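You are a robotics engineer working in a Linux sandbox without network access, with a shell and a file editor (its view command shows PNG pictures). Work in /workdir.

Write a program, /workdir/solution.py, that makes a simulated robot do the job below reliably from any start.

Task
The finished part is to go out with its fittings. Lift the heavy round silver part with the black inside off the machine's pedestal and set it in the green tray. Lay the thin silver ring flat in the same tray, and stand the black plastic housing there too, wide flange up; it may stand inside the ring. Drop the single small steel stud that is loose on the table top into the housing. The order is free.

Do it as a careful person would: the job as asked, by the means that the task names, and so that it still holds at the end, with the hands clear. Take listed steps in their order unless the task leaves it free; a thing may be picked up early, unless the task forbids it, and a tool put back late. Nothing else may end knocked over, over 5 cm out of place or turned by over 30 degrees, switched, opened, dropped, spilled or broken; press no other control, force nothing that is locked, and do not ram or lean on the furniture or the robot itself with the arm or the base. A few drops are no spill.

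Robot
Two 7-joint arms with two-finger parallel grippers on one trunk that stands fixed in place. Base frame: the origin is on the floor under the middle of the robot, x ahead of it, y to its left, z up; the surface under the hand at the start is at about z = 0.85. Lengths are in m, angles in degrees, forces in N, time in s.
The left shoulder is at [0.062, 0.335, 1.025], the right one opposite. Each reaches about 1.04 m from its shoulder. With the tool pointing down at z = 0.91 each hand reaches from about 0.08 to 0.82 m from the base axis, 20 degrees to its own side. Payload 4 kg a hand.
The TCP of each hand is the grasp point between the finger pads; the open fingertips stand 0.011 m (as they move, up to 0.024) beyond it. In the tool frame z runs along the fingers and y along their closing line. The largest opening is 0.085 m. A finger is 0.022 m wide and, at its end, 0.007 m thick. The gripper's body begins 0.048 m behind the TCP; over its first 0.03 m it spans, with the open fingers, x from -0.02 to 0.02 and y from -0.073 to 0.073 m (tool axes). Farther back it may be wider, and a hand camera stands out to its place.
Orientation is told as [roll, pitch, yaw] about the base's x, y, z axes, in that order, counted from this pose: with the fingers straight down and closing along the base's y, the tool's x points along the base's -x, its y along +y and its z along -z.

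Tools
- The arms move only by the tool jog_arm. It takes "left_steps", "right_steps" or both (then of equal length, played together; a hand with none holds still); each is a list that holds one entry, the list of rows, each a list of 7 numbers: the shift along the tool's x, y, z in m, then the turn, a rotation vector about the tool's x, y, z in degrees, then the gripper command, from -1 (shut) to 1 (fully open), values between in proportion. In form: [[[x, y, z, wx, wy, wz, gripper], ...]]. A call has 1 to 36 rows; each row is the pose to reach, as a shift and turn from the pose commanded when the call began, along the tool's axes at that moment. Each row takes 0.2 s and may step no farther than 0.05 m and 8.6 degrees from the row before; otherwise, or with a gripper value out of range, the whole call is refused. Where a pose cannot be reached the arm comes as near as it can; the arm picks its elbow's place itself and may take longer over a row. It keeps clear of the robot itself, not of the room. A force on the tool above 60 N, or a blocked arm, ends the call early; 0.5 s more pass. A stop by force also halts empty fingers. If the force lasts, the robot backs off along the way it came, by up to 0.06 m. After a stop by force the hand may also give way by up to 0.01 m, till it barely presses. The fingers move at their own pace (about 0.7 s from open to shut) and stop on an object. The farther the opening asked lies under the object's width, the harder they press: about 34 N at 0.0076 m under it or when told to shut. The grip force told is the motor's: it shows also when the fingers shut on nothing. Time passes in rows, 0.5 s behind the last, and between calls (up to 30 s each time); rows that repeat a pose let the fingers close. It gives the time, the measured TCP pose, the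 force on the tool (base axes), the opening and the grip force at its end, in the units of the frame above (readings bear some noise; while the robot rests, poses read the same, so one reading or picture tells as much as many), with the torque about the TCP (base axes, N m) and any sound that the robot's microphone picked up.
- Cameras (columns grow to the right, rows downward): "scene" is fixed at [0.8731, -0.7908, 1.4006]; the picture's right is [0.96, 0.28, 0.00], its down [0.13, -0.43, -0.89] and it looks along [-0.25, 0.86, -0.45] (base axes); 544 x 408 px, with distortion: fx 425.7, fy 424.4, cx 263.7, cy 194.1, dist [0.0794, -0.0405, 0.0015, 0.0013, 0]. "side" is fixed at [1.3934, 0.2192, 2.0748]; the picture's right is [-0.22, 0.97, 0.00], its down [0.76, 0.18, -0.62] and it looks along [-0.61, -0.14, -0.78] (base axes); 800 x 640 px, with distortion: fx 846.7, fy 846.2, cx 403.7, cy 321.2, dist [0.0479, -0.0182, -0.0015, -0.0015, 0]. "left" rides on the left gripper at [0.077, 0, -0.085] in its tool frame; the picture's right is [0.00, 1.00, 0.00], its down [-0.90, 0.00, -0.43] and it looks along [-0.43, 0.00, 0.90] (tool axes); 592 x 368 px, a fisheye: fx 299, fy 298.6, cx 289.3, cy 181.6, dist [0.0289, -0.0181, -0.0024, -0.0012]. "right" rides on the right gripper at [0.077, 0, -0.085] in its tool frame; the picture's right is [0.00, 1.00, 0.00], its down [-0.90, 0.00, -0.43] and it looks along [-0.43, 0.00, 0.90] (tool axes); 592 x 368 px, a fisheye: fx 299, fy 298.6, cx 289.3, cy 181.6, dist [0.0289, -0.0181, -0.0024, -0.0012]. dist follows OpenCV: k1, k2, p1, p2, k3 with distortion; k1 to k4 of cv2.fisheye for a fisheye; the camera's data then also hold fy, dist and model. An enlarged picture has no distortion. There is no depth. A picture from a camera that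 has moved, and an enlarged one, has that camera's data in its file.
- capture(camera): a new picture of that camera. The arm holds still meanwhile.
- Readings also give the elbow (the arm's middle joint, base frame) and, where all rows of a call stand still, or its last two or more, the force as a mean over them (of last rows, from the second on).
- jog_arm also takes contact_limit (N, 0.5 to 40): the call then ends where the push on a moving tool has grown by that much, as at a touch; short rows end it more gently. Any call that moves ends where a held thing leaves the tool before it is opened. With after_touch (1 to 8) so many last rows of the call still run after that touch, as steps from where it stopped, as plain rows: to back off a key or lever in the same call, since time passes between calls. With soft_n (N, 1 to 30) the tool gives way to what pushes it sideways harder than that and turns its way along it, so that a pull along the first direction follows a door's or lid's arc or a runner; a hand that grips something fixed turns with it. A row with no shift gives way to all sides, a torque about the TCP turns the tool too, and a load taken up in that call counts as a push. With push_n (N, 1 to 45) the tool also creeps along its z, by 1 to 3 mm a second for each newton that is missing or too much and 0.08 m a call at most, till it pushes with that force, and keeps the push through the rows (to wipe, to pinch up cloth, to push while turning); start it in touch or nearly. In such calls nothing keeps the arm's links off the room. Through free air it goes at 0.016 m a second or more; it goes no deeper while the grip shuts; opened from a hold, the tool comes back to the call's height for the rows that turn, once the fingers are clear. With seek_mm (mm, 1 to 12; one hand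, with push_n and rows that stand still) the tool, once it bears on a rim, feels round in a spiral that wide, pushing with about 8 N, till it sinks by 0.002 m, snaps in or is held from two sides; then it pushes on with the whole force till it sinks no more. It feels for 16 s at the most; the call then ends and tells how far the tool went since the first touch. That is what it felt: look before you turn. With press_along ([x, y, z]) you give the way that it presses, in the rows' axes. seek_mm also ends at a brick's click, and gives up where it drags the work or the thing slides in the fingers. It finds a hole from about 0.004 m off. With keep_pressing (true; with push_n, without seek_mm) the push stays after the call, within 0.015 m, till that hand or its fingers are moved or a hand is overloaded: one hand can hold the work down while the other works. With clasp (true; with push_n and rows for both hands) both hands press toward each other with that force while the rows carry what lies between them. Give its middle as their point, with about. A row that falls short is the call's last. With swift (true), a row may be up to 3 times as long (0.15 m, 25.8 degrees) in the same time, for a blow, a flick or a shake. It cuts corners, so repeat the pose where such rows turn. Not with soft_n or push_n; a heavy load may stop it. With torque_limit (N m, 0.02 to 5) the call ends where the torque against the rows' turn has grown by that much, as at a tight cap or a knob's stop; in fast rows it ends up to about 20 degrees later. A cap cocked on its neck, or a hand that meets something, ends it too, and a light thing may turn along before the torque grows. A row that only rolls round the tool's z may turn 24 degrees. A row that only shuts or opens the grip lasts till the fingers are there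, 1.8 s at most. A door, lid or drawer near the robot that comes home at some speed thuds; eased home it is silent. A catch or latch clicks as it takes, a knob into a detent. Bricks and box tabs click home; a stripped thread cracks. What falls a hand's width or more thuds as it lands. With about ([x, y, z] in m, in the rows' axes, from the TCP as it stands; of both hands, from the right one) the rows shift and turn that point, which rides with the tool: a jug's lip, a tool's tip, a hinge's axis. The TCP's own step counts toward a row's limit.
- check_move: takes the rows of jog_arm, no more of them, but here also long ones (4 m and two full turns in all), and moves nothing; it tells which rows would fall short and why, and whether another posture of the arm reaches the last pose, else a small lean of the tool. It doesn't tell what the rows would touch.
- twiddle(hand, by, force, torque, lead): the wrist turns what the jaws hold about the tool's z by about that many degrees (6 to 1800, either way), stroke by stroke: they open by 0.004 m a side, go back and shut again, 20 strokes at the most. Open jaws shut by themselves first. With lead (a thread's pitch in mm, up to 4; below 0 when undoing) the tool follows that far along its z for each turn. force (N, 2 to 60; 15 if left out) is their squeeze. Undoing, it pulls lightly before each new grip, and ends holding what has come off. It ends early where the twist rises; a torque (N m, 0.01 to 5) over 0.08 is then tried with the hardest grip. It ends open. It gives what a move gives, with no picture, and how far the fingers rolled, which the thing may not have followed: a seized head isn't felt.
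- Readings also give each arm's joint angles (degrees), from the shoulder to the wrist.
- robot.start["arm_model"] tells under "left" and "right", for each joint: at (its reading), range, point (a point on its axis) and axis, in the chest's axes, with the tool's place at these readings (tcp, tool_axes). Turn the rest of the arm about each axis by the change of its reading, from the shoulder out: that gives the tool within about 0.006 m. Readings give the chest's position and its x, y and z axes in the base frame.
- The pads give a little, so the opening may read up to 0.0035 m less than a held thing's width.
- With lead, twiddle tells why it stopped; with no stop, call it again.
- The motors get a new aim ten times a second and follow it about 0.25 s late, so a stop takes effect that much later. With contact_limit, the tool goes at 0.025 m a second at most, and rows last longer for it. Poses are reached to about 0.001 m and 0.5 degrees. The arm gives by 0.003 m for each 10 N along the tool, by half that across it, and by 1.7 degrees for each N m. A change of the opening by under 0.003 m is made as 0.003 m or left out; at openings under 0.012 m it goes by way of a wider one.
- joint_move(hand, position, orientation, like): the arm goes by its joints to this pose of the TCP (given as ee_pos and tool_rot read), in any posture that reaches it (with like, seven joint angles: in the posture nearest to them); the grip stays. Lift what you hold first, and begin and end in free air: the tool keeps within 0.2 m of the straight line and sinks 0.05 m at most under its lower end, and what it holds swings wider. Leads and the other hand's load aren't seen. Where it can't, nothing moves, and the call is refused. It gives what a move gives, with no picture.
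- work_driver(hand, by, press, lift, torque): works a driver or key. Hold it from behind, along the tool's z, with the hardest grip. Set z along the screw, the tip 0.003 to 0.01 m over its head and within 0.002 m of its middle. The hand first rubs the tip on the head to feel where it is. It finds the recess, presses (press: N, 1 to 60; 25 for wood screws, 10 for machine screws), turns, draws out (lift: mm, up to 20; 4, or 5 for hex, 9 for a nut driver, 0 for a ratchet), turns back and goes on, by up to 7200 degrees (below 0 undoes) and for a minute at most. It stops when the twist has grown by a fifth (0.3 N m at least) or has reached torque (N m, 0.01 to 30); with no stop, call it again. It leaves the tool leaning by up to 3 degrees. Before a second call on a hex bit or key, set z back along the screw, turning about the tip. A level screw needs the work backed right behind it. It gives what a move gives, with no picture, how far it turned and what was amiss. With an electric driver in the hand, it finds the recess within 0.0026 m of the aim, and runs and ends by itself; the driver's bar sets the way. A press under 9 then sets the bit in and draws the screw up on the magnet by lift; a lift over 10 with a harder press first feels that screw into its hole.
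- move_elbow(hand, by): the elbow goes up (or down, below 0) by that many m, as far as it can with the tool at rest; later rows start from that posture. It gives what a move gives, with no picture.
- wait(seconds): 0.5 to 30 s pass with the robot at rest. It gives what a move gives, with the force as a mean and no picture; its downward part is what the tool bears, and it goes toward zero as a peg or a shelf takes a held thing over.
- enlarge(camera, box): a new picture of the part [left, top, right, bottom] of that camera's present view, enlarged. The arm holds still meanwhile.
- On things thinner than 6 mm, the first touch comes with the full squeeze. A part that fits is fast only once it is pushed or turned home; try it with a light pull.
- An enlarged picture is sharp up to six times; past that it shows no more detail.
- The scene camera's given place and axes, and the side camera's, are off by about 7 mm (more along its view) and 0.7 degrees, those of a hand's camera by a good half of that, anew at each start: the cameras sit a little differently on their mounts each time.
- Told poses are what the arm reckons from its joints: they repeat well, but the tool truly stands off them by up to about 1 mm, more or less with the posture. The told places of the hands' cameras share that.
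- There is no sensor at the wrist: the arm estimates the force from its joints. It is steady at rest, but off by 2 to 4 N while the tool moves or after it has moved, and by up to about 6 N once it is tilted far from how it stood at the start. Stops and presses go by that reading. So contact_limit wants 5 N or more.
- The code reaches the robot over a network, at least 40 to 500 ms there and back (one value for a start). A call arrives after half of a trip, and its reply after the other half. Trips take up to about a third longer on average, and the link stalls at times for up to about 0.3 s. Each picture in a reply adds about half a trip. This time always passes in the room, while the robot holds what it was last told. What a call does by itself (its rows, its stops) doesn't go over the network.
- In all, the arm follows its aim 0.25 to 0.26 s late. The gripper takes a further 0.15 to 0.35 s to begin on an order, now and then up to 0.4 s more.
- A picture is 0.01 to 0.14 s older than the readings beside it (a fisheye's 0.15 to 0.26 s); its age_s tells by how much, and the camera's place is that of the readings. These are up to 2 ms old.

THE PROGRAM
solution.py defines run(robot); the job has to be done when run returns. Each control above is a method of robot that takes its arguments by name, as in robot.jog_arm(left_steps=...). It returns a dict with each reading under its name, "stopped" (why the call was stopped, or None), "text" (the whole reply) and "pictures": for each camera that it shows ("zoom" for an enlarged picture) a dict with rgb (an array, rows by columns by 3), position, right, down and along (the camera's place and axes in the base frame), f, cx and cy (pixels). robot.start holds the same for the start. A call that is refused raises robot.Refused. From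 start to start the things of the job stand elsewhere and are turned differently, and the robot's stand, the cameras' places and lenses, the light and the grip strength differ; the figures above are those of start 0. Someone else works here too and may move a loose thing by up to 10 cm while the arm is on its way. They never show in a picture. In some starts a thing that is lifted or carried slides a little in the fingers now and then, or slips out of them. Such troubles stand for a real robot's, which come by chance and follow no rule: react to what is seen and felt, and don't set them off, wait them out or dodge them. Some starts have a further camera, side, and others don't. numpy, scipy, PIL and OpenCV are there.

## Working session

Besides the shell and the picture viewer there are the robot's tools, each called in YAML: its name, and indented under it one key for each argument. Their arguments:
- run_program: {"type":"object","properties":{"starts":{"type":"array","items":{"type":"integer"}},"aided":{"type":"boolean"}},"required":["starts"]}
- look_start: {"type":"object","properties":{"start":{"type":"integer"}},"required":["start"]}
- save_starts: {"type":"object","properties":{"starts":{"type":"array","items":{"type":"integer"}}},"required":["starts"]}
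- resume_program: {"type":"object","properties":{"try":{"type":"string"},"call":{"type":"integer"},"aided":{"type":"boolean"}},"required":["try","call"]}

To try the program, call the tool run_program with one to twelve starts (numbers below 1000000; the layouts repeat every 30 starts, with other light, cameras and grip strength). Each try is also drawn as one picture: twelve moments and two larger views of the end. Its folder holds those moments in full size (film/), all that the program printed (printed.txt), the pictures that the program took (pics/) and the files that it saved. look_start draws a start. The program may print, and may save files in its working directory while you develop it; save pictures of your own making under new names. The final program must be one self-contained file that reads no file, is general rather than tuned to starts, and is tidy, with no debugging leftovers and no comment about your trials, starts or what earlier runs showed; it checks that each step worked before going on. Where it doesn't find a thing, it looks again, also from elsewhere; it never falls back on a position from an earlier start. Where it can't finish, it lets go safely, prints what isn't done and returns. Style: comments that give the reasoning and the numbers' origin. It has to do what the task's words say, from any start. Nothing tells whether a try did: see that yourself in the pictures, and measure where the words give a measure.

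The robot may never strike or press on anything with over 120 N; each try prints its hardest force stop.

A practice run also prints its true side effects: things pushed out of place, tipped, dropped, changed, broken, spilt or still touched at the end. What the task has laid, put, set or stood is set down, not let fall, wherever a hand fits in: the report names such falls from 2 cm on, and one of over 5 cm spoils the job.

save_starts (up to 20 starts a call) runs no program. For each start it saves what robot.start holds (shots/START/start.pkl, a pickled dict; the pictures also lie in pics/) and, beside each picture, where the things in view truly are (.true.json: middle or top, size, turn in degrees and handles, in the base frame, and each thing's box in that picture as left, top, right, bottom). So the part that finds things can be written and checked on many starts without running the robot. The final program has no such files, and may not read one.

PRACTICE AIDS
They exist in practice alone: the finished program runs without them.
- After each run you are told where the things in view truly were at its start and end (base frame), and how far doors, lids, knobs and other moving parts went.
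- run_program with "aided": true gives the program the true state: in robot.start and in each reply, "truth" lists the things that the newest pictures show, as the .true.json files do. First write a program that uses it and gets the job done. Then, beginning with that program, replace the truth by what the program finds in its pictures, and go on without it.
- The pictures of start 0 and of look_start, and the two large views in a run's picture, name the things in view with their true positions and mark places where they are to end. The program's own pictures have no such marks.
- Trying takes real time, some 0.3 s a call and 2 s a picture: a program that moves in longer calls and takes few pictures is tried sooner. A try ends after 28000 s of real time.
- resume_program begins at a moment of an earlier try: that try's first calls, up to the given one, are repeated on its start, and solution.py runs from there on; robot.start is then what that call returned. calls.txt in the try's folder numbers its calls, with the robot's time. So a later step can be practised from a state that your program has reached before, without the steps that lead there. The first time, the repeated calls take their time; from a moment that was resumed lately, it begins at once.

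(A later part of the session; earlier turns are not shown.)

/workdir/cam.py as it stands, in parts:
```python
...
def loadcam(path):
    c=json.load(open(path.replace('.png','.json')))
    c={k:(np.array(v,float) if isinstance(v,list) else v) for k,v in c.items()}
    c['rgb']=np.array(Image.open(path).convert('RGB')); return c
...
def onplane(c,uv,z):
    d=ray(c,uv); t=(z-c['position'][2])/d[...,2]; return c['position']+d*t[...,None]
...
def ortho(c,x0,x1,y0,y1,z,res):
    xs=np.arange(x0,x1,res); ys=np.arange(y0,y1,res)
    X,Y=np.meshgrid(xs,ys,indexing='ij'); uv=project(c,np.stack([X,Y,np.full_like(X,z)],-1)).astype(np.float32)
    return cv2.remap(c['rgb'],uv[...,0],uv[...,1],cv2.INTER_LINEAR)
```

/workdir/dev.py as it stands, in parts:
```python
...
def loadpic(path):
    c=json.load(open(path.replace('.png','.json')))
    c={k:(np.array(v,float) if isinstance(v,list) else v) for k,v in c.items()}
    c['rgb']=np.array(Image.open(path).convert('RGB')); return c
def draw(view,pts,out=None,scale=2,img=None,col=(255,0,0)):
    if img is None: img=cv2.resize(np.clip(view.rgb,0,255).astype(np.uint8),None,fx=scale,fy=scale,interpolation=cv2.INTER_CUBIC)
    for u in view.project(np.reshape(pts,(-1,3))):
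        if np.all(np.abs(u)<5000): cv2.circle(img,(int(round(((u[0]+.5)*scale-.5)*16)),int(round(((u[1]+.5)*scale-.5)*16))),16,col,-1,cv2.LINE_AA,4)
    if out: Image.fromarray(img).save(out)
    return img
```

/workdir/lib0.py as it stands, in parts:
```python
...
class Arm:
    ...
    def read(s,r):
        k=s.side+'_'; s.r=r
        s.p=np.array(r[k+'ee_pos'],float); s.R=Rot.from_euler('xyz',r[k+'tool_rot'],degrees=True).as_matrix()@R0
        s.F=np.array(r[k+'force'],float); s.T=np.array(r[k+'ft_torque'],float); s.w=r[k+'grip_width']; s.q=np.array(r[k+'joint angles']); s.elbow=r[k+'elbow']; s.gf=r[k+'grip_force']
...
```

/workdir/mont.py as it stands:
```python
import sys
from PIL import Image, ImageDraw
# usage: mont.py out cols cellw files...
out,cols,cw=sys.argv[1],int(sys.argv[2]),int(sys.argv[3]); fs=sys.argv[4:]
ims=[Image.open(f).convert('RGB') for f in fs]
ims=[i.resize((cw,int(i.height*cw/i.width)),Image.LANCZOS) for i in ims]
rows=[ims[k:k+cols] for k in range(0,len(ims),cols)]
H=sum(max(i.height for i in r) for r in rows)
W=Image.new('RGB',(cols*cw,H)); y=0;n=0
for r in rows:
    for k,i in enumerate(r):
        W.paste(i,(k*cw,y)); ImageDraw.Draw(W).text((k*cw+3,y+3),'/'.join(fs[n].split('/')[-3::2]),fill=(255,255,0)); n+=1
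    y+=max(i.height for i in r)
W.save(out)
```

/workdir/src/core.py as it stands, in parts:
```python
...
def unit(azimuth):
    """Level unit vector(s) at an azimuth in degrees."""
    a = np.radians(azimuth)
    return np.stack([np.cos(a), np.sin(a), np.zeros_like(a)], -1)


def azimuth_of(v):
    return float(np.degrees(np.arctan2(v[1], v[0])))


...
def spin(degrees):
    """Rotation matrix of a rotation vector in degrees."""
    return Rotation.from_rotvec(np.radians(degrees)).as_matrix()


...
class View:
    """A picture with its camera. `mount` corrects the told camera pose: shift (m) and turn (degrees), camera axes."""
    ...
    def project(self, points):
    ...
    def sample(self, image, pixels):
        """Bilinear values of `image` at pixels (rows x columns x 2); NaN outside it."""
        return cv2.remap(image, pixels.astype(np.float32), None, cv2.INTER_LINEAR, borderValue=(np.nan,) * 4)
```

```bash
cd /workdir && cat > t4.py <<'EOF'
exec(open('src/core.py').read()); from dev import *
np.set_printoptions(suppress=True,linewidth=200,precision=4)
M=np.array([0.0008,0.0005,-0.0063,-0.2538,0.2185,0.3838])
Vs=[View(loadpic(f'runs/014_start0/pics/{n}_zoom.png'),M) for n in ('054','059','064','073')]
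a=np.arange(0,360,3.)
def circ(th):
    x,y,z,tx,ty,r=th; R=spin([tx,ty,0]); return np.array([x,y,z])+r*unit(a)@R.T, unit(a)@R.T
def fit(th,pol,reaches=(14,8,4,3,2),free=None):
  for reach in reaches:
    obs=[]
    for V in Vs:
        P,N=circ(th); u=V.project(P); t=np.roll(u,-1,0)-np.roll(u,1,0); n=np.c_[t[:,1],-t[:,0]]; n/=np.linalg.norm(n,axis=1)[:,None]
        n*=np.sign(((V.project(P+1e-4*N)-u)*n).sum(1))[:,None]
        s=np.arange(-reach-1,reach+1.01,.5); g=cv2.GaussianBlur(np.log(V.rgb.mean(2)+8),(0,0),1.2)
        prof=V.sample(g,u[:,None]+s[None,:,None]*n[:,None]); d=np.nan_to_num(prof[:,4:]-prof[:,:-4])*pol
        w=np.maximum(d-0.7*d.max(1)[:,None],0); off=(w*s[2:-2]).sum(1)/(w.sum(1)+1e-9)
        obs.append((V,d.max(1)>0.04,u+off[:,None]*n,n))
    def res(th):
        P,_=circ(th); return np.concatenate([((V.project(P)-e)*n).sum(1)[ok] for V,ok,e,n in obs])
    r=least_squares(res,th,loss='cauchy',f_scale=0.7,x_scale=[1e-3,1e-3,1e-3,1,1,1e-3]); th=r.x
  nrm=spin([th[3],th[4],0])[:,2]
  print(th,np.median(abs(r.fun)).round(3),len(r.fun),'tilt',np.degrees(np.arccos(nrm[2])).round(1),'down',azimuth_of(nrm)); return th
o=fit([0.496,0.343,0.93,-7,14,0.072],1)
b=fit([0.496,0.343,0.926,-7,14,0.039],1)
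ims=[]
for V in Vs:
    V.rgb=255*(V.rgb/200)**0.6
    img=draw(V,circ(o)[0],scale=1.5); draw(V,circ(b)[0],img=img,scale=1.5,col=(0,255,0)); ims.append(img)
Image.fromarray(np.vstack([np.hstack(ims[:2]),np.hstack(ims[2:])])).save('v/a.png')
EOF
python3 t4.py
```

```text
[ 0.4961  0.3437  0.9354 -7.3565 13.3494  0.0689] 0.639 443 tilt 15.2 down 28.85810489880047
[ 0.4936  0.3425  0.9252 -8.5478 12.9428  0.0405] 0.601 480 tilt 15.5 down 33.441989114905155
```

View /workdir/v/a.png

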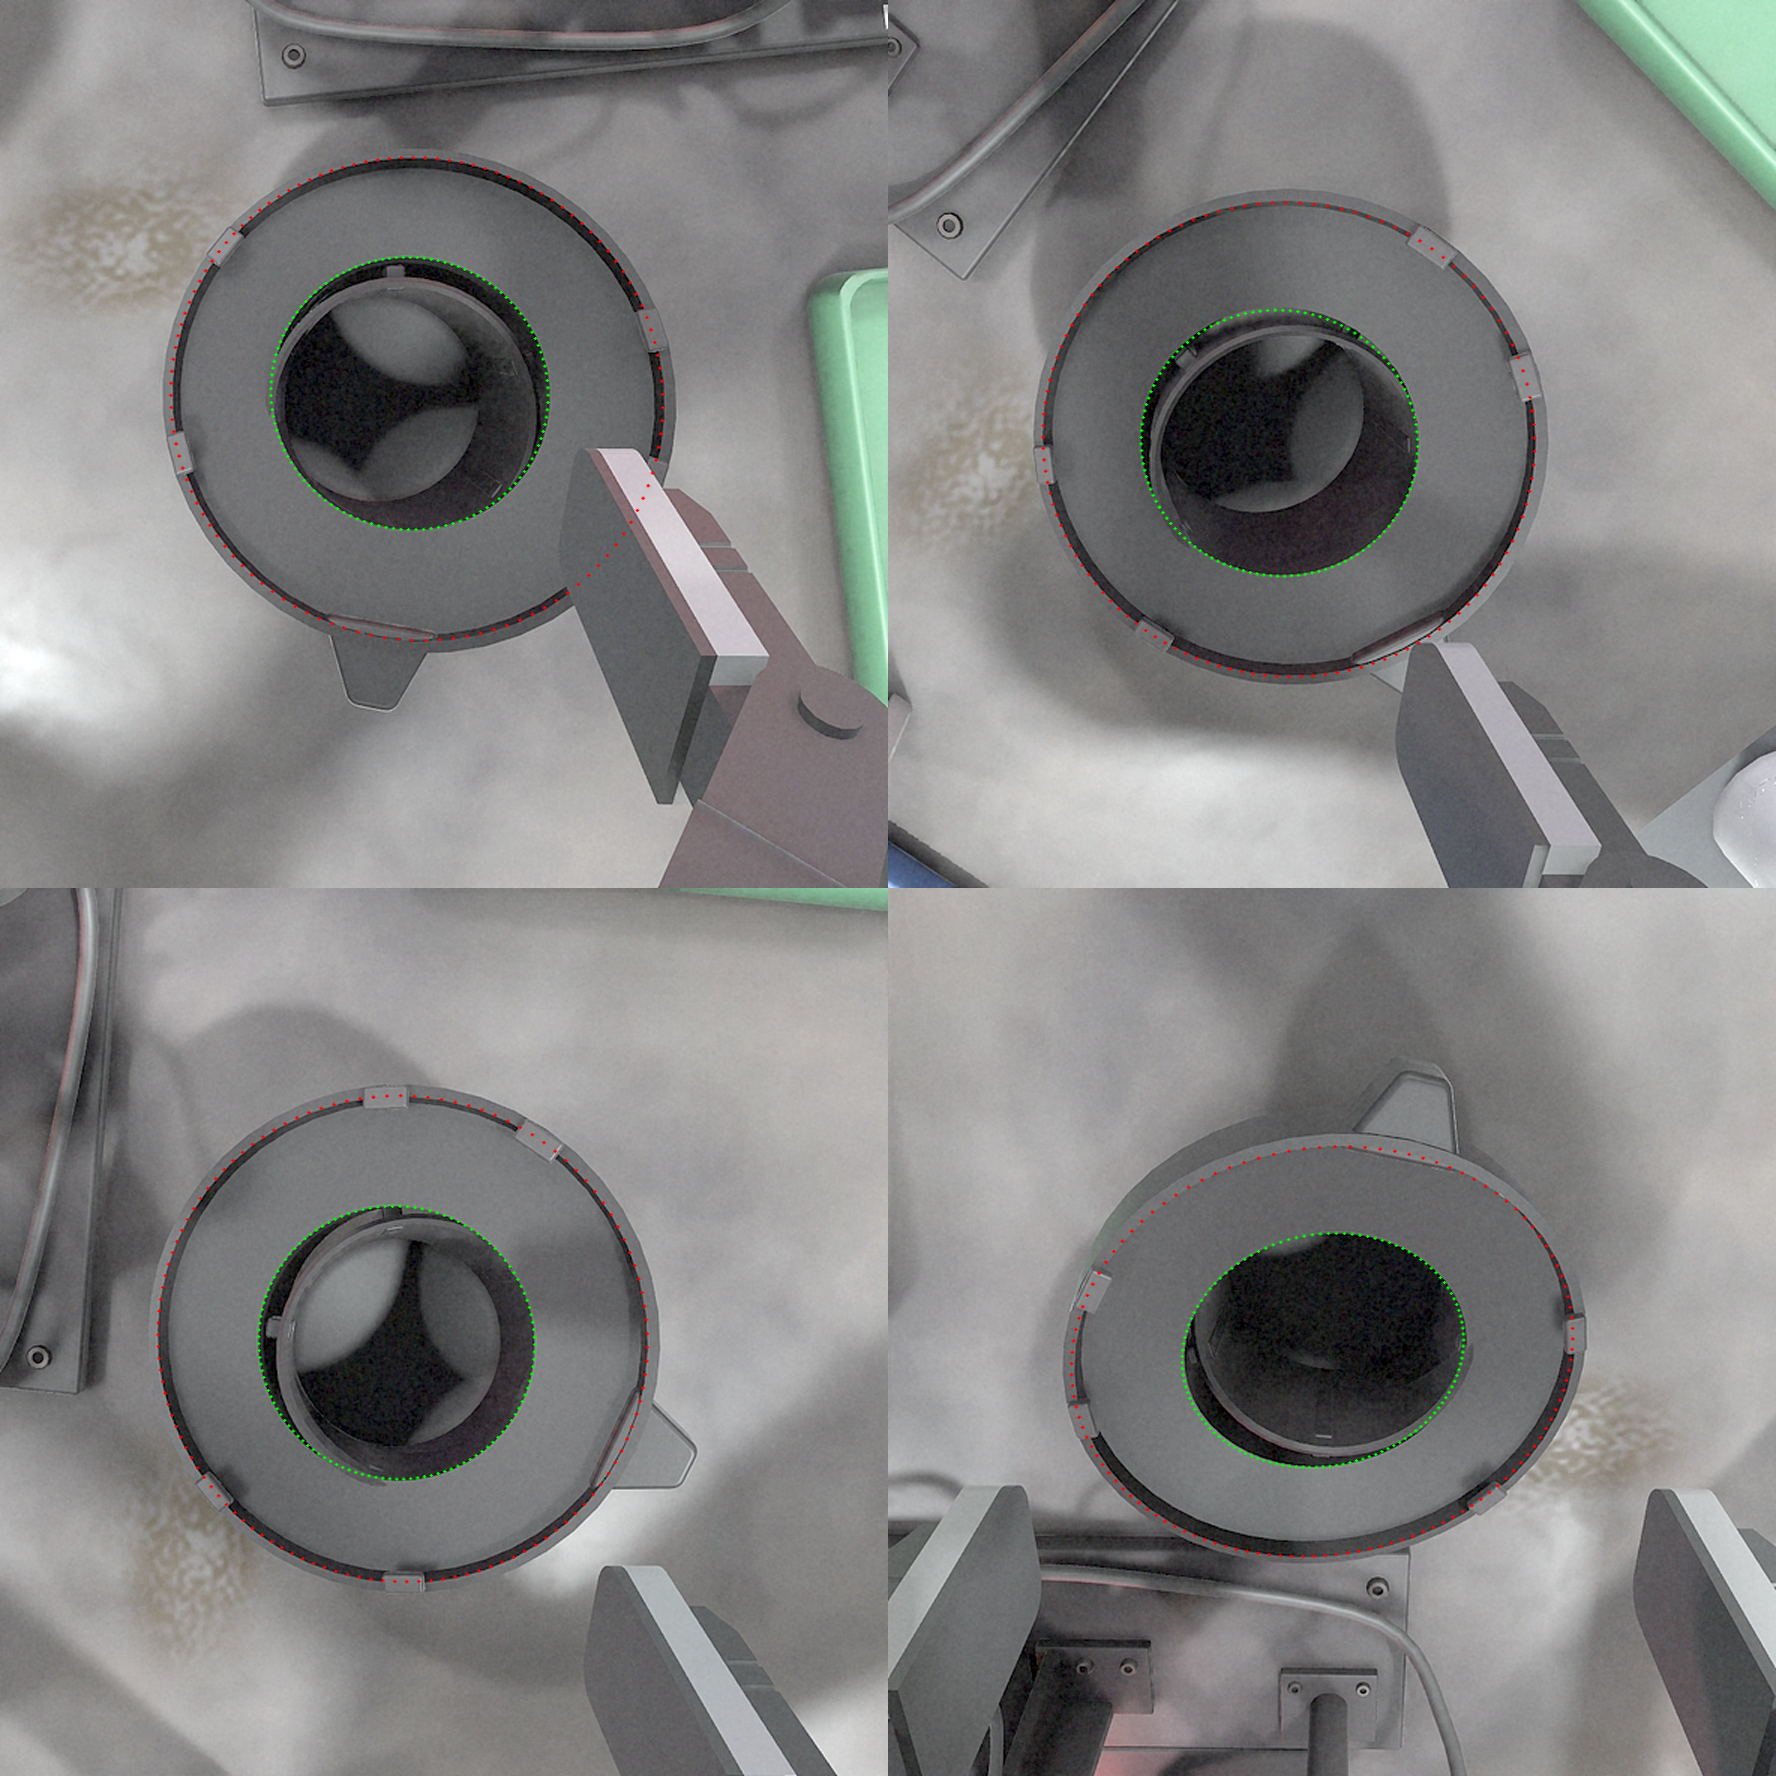

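```bash
cd /workdir && cat >> t4.py <<'EOF'
out=fit([0.496,0.3437,0.9354,-7.4,13.3,0.072],1,(3,2,2))
t=fit([0.488,0.344,0.918,0,0,0.0355],1,(8,6,4,3,2))
ims=[]
for V in Vs:
    img=draw(V,circ(out)[0],scale=1.5); draw(V,circ(t)[0],img=img,scale=1.5,col=(0,255,0)); draw(V,circ([0.4875,0.344,0.85,0,0,0.036])[0],img=img,scale=1.5,col=(255,255,0)); ims.append(img)
Image.fromarray(np.vstack([np.hstack(ims[:2]),np.hstack(ims[2:])])).save('v/a.png')
EOF
python3 t4.py
```

```text
[ 0.4961  0.3437  0.9354 -7.3565 13.3494  0.0689] 0.639 443 tilt 15.2 down 28.85810489880047
[ 0.4936  0.3425  0.9252 -8.5478 12.9428  0.0405] 0.601 480 tilt 15.5 down 33.441989114905155
[ 0.496   0.3436  0.9339 -8.3813 14.5329  0.0722] 0.759 361 tilt 16.8 down 29.97237653572388
[ 0.4891  0.3438  0.9263  2.7903 11.3159  0.0359] 1.044 463 tilt 11.7 down -13.851532954587334
```

View /workdir/v/a.png

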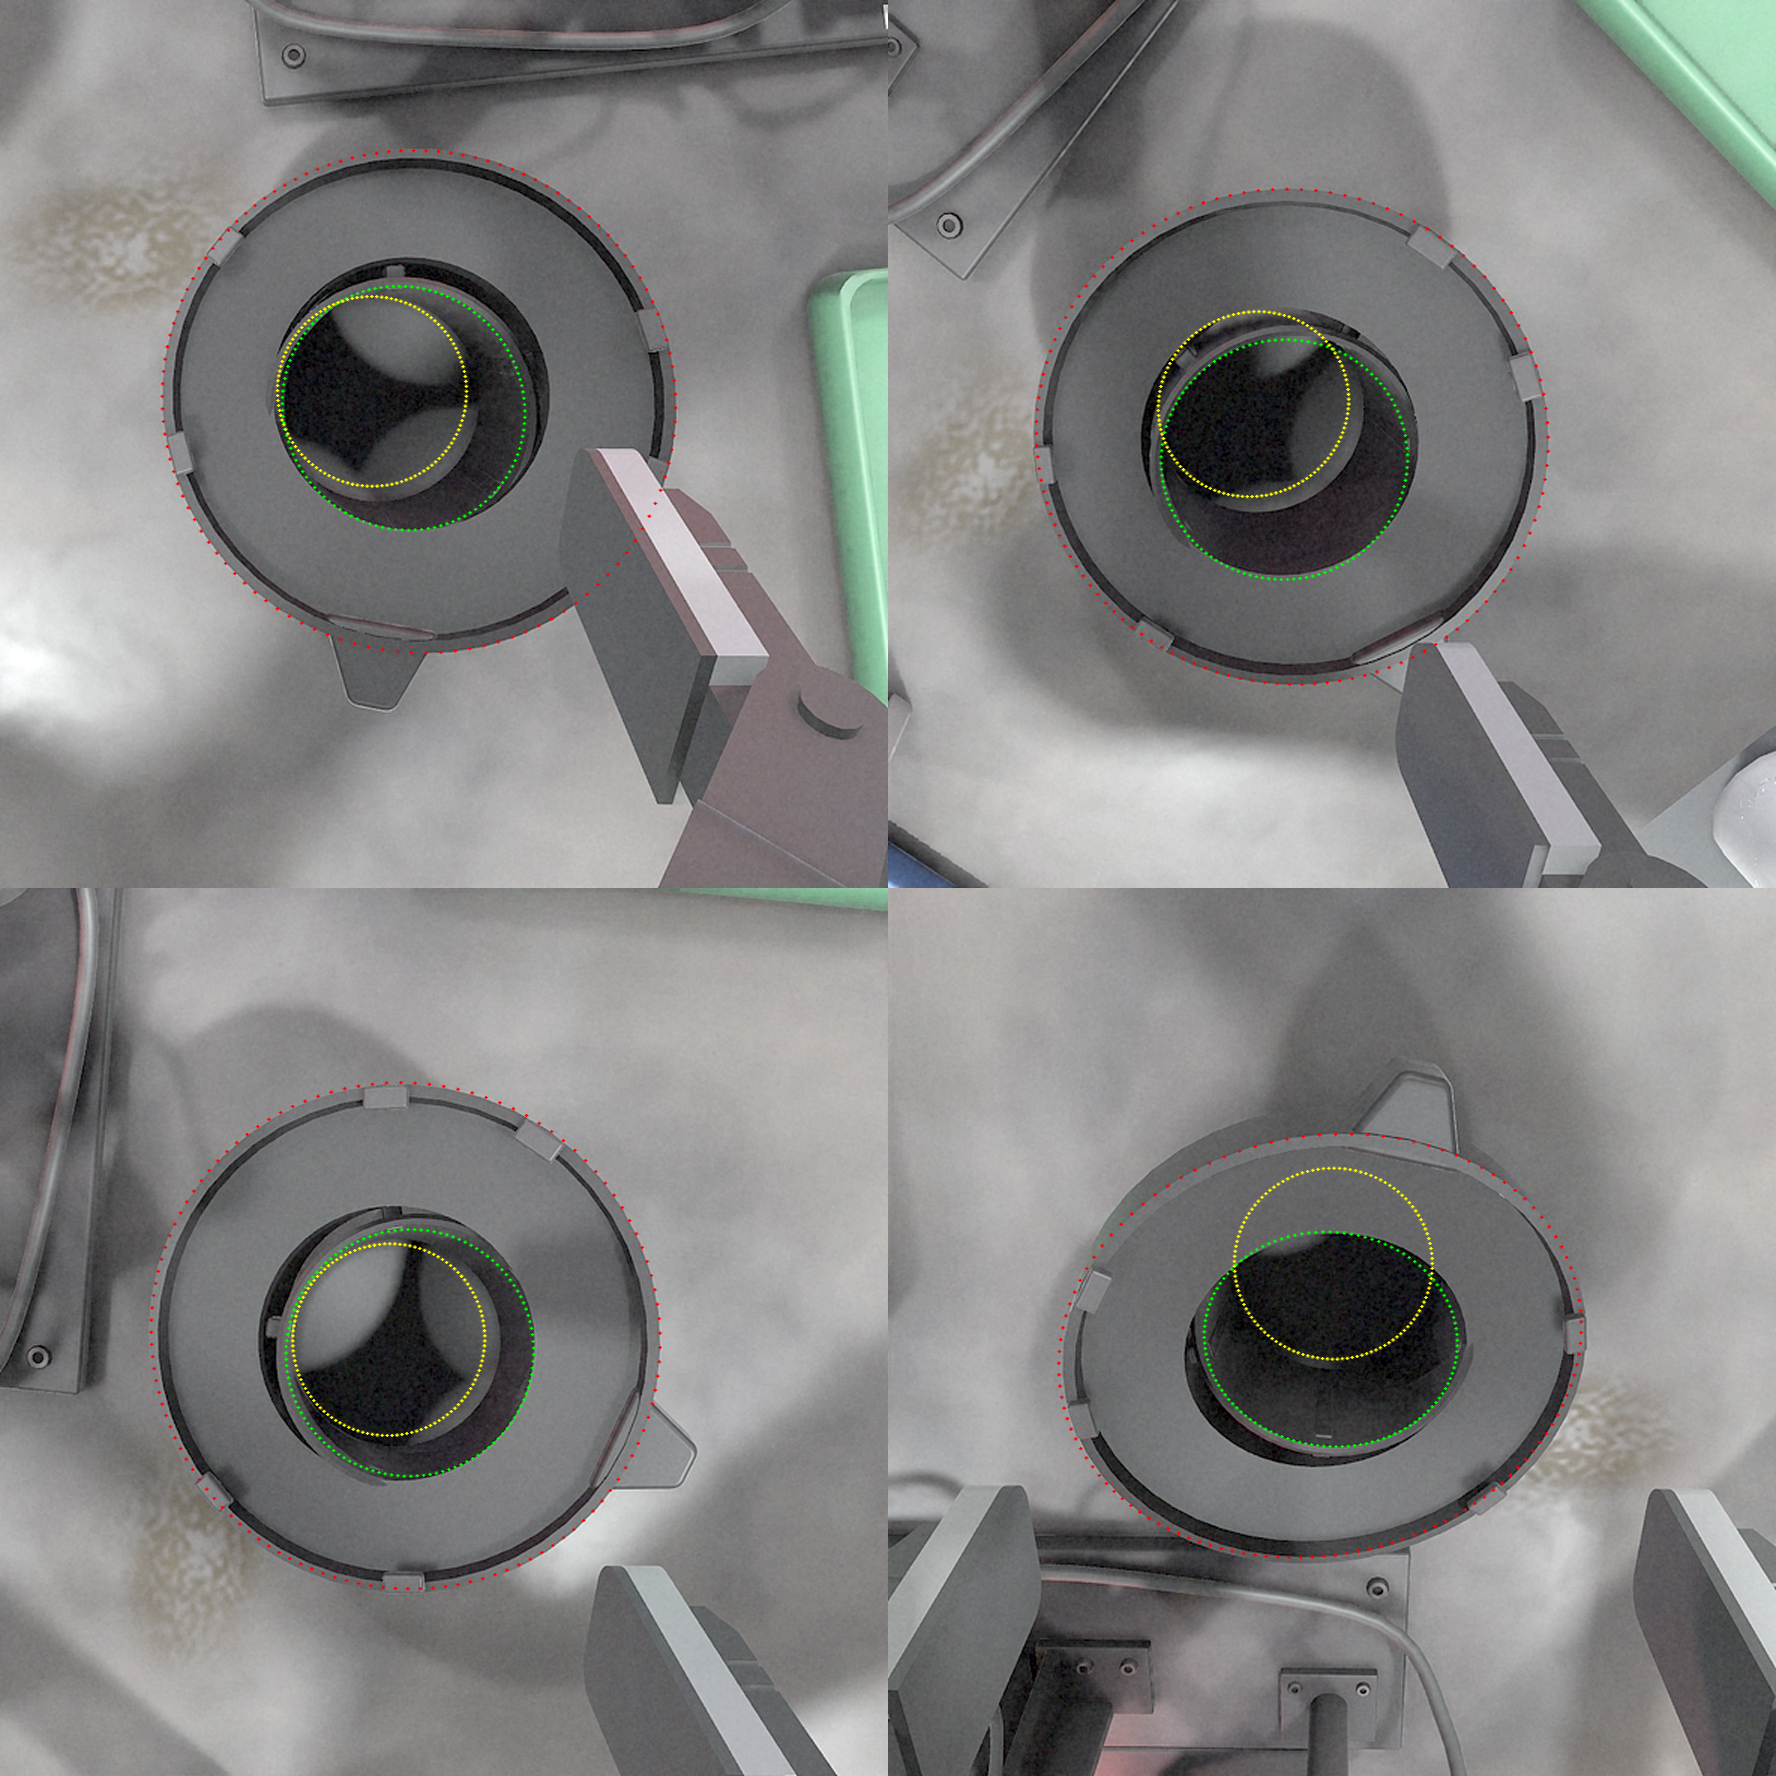

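```bash
cd /workdir && ls runs/014_start0/film; python3 mont.py v/a.png 3 600 runs/014_start0/film/*1[01]*.png runs/014_start0/film/*09*.png shots/18/pics/000_scene.png shots/18/pics/000_side.png shots/28/pics/000_side.png shots/9/pics/000_side.png shots/3/pics/000_side.png
```

```text
00_0s.png
01_6s.png
02_14s.png
03_22s.png
04_29s.png
05_34s.png
06_48s.png
07_55s.png
08_61s.png
09_67s.png
10_73s.png
11_75s.png
```

View /workdir/v/a.png

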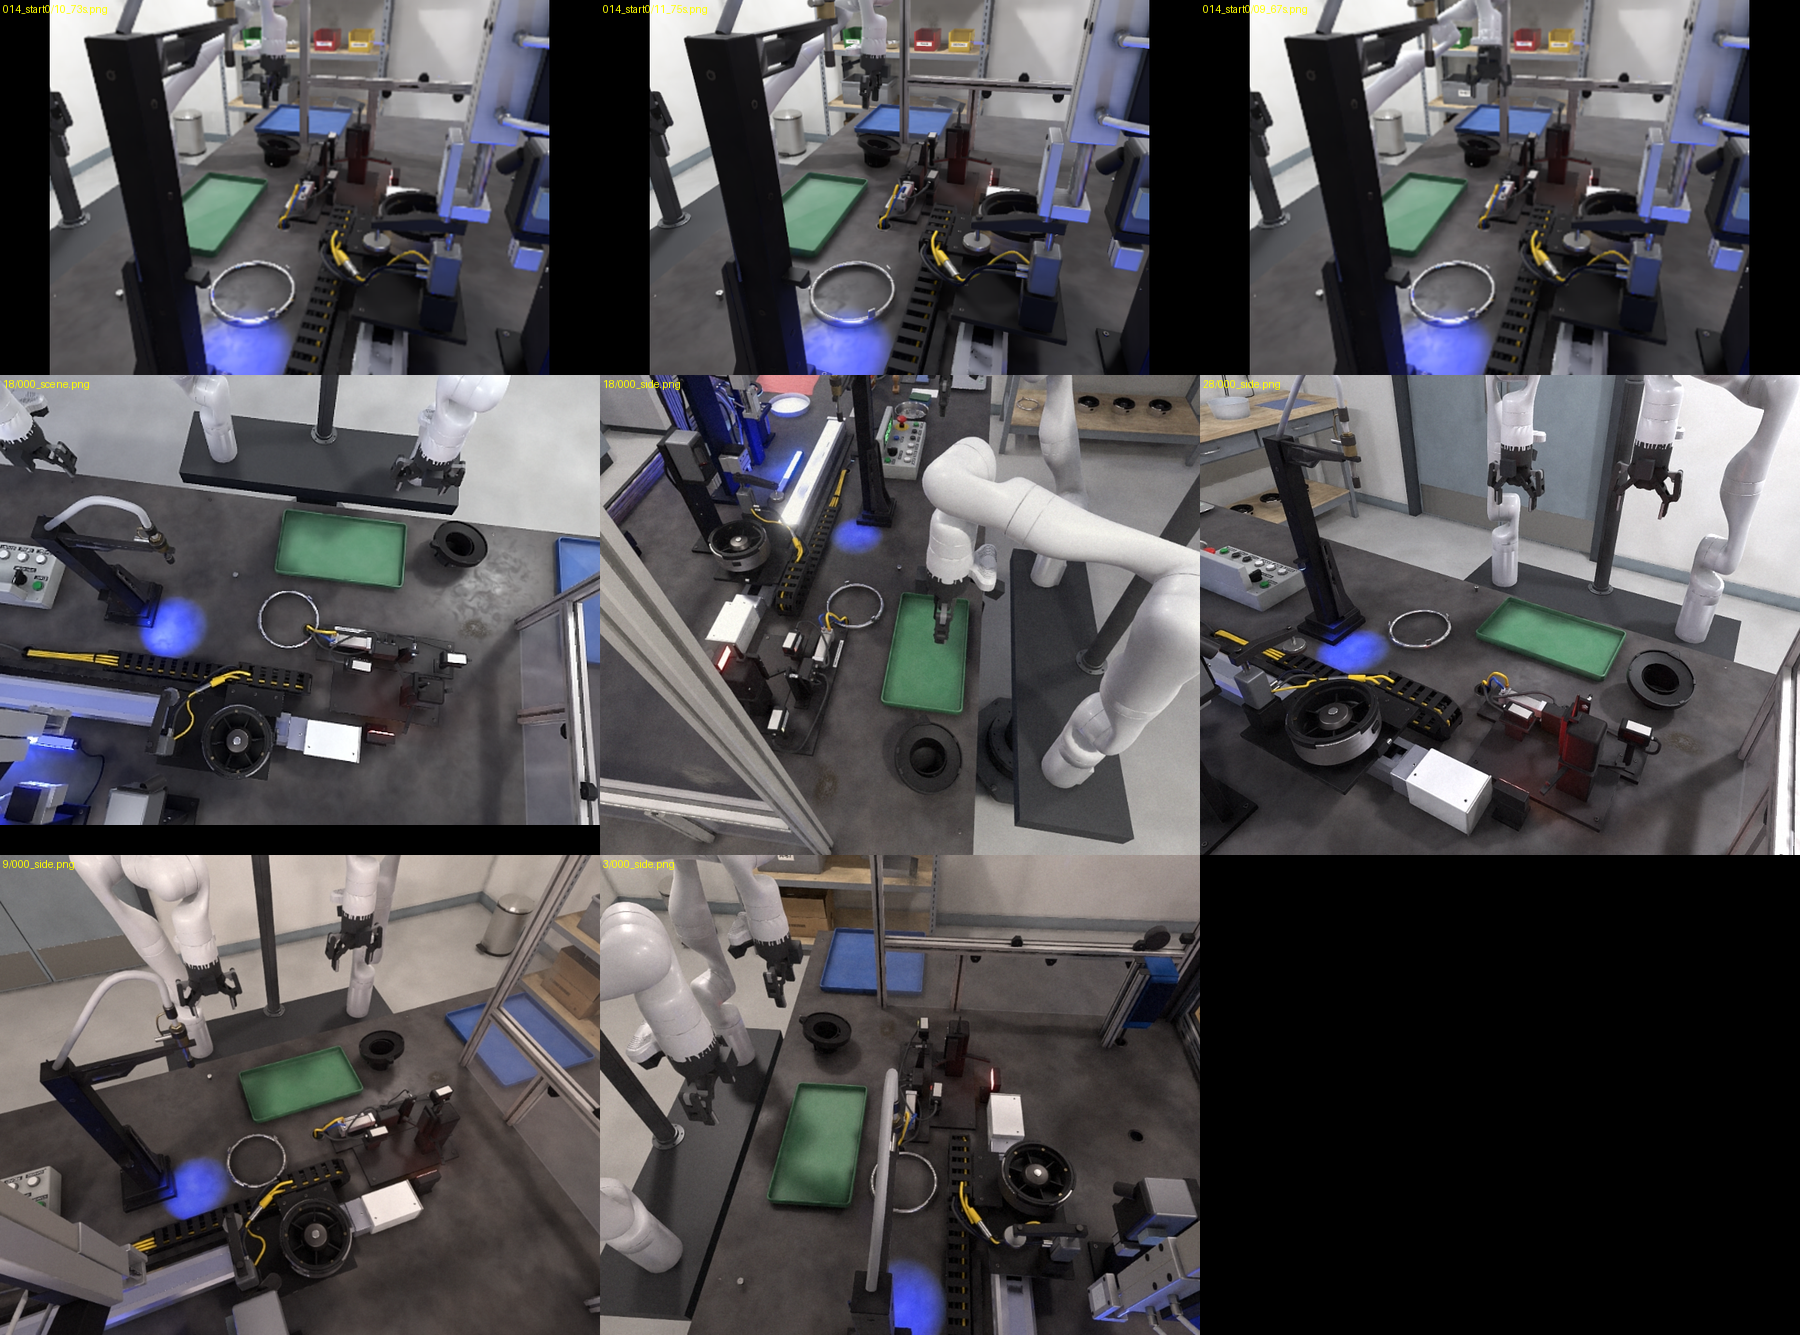

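```bash
cd /workdir && python3 - <<'EOF'
from cam import *
np.set_printoptions(precision=3,suppress=True)
c=loadcam('shots/0/pics/000_side.png'); s=loadcam('shots/0/pics/000_scene.png')
print('post foot',onplane(c,[712,420],0.85),onplane(s,[280,156],0.85))
print('table edge',onplane(c,[400,232],0.85),onplane(c,[650,275],0.85))
c=loadcam('shots/3/pics/000_side.png')
print('post foot (3)',onplane(c,[(882-600)*4/3,(1005-855)*4/3],0.85))
import cv2
from PIL import Image
ims=[]
for p in ('shots/0/pics/000_side.png','runs/014_start0/pics/008_right.png'):
    c=loadcam(p); o=ortho(c,0.15,1.1,-0.7,0.8,0.85,0.001); o=(255*(o/255.)**0.7).astype(np.uint8)
    for x in np.arange(0.2,1.1,0.1): 
        r=int(round((x-0.15)/0.001)); o[r,::4]=(255,255,0); cv2.putText(o,f'{x:.1f}',(2,r),0,0.5,(255,255,0))
    for y in np.arange(-0.6,0.8,0.1):
        r=int(round((y+0.7)/0.001)); o[::4,r]=(255,255,0); cv2.putText(o,f'{y:.1f}',(r,12),0,0.5,(255,255,0))
    ims.append(o)
Image.fromarray(ims[0]).save('v/a.png')
EOF
```

```text
post foot [0.534 0.555 0.85 ] [0.537 0.558 0.85 ]
table edge [ 0.22  -0.058  0.85 ] [0.226 0.438 0.85 ]
post foot (3) [0.515 0.485 0.85 ]
```

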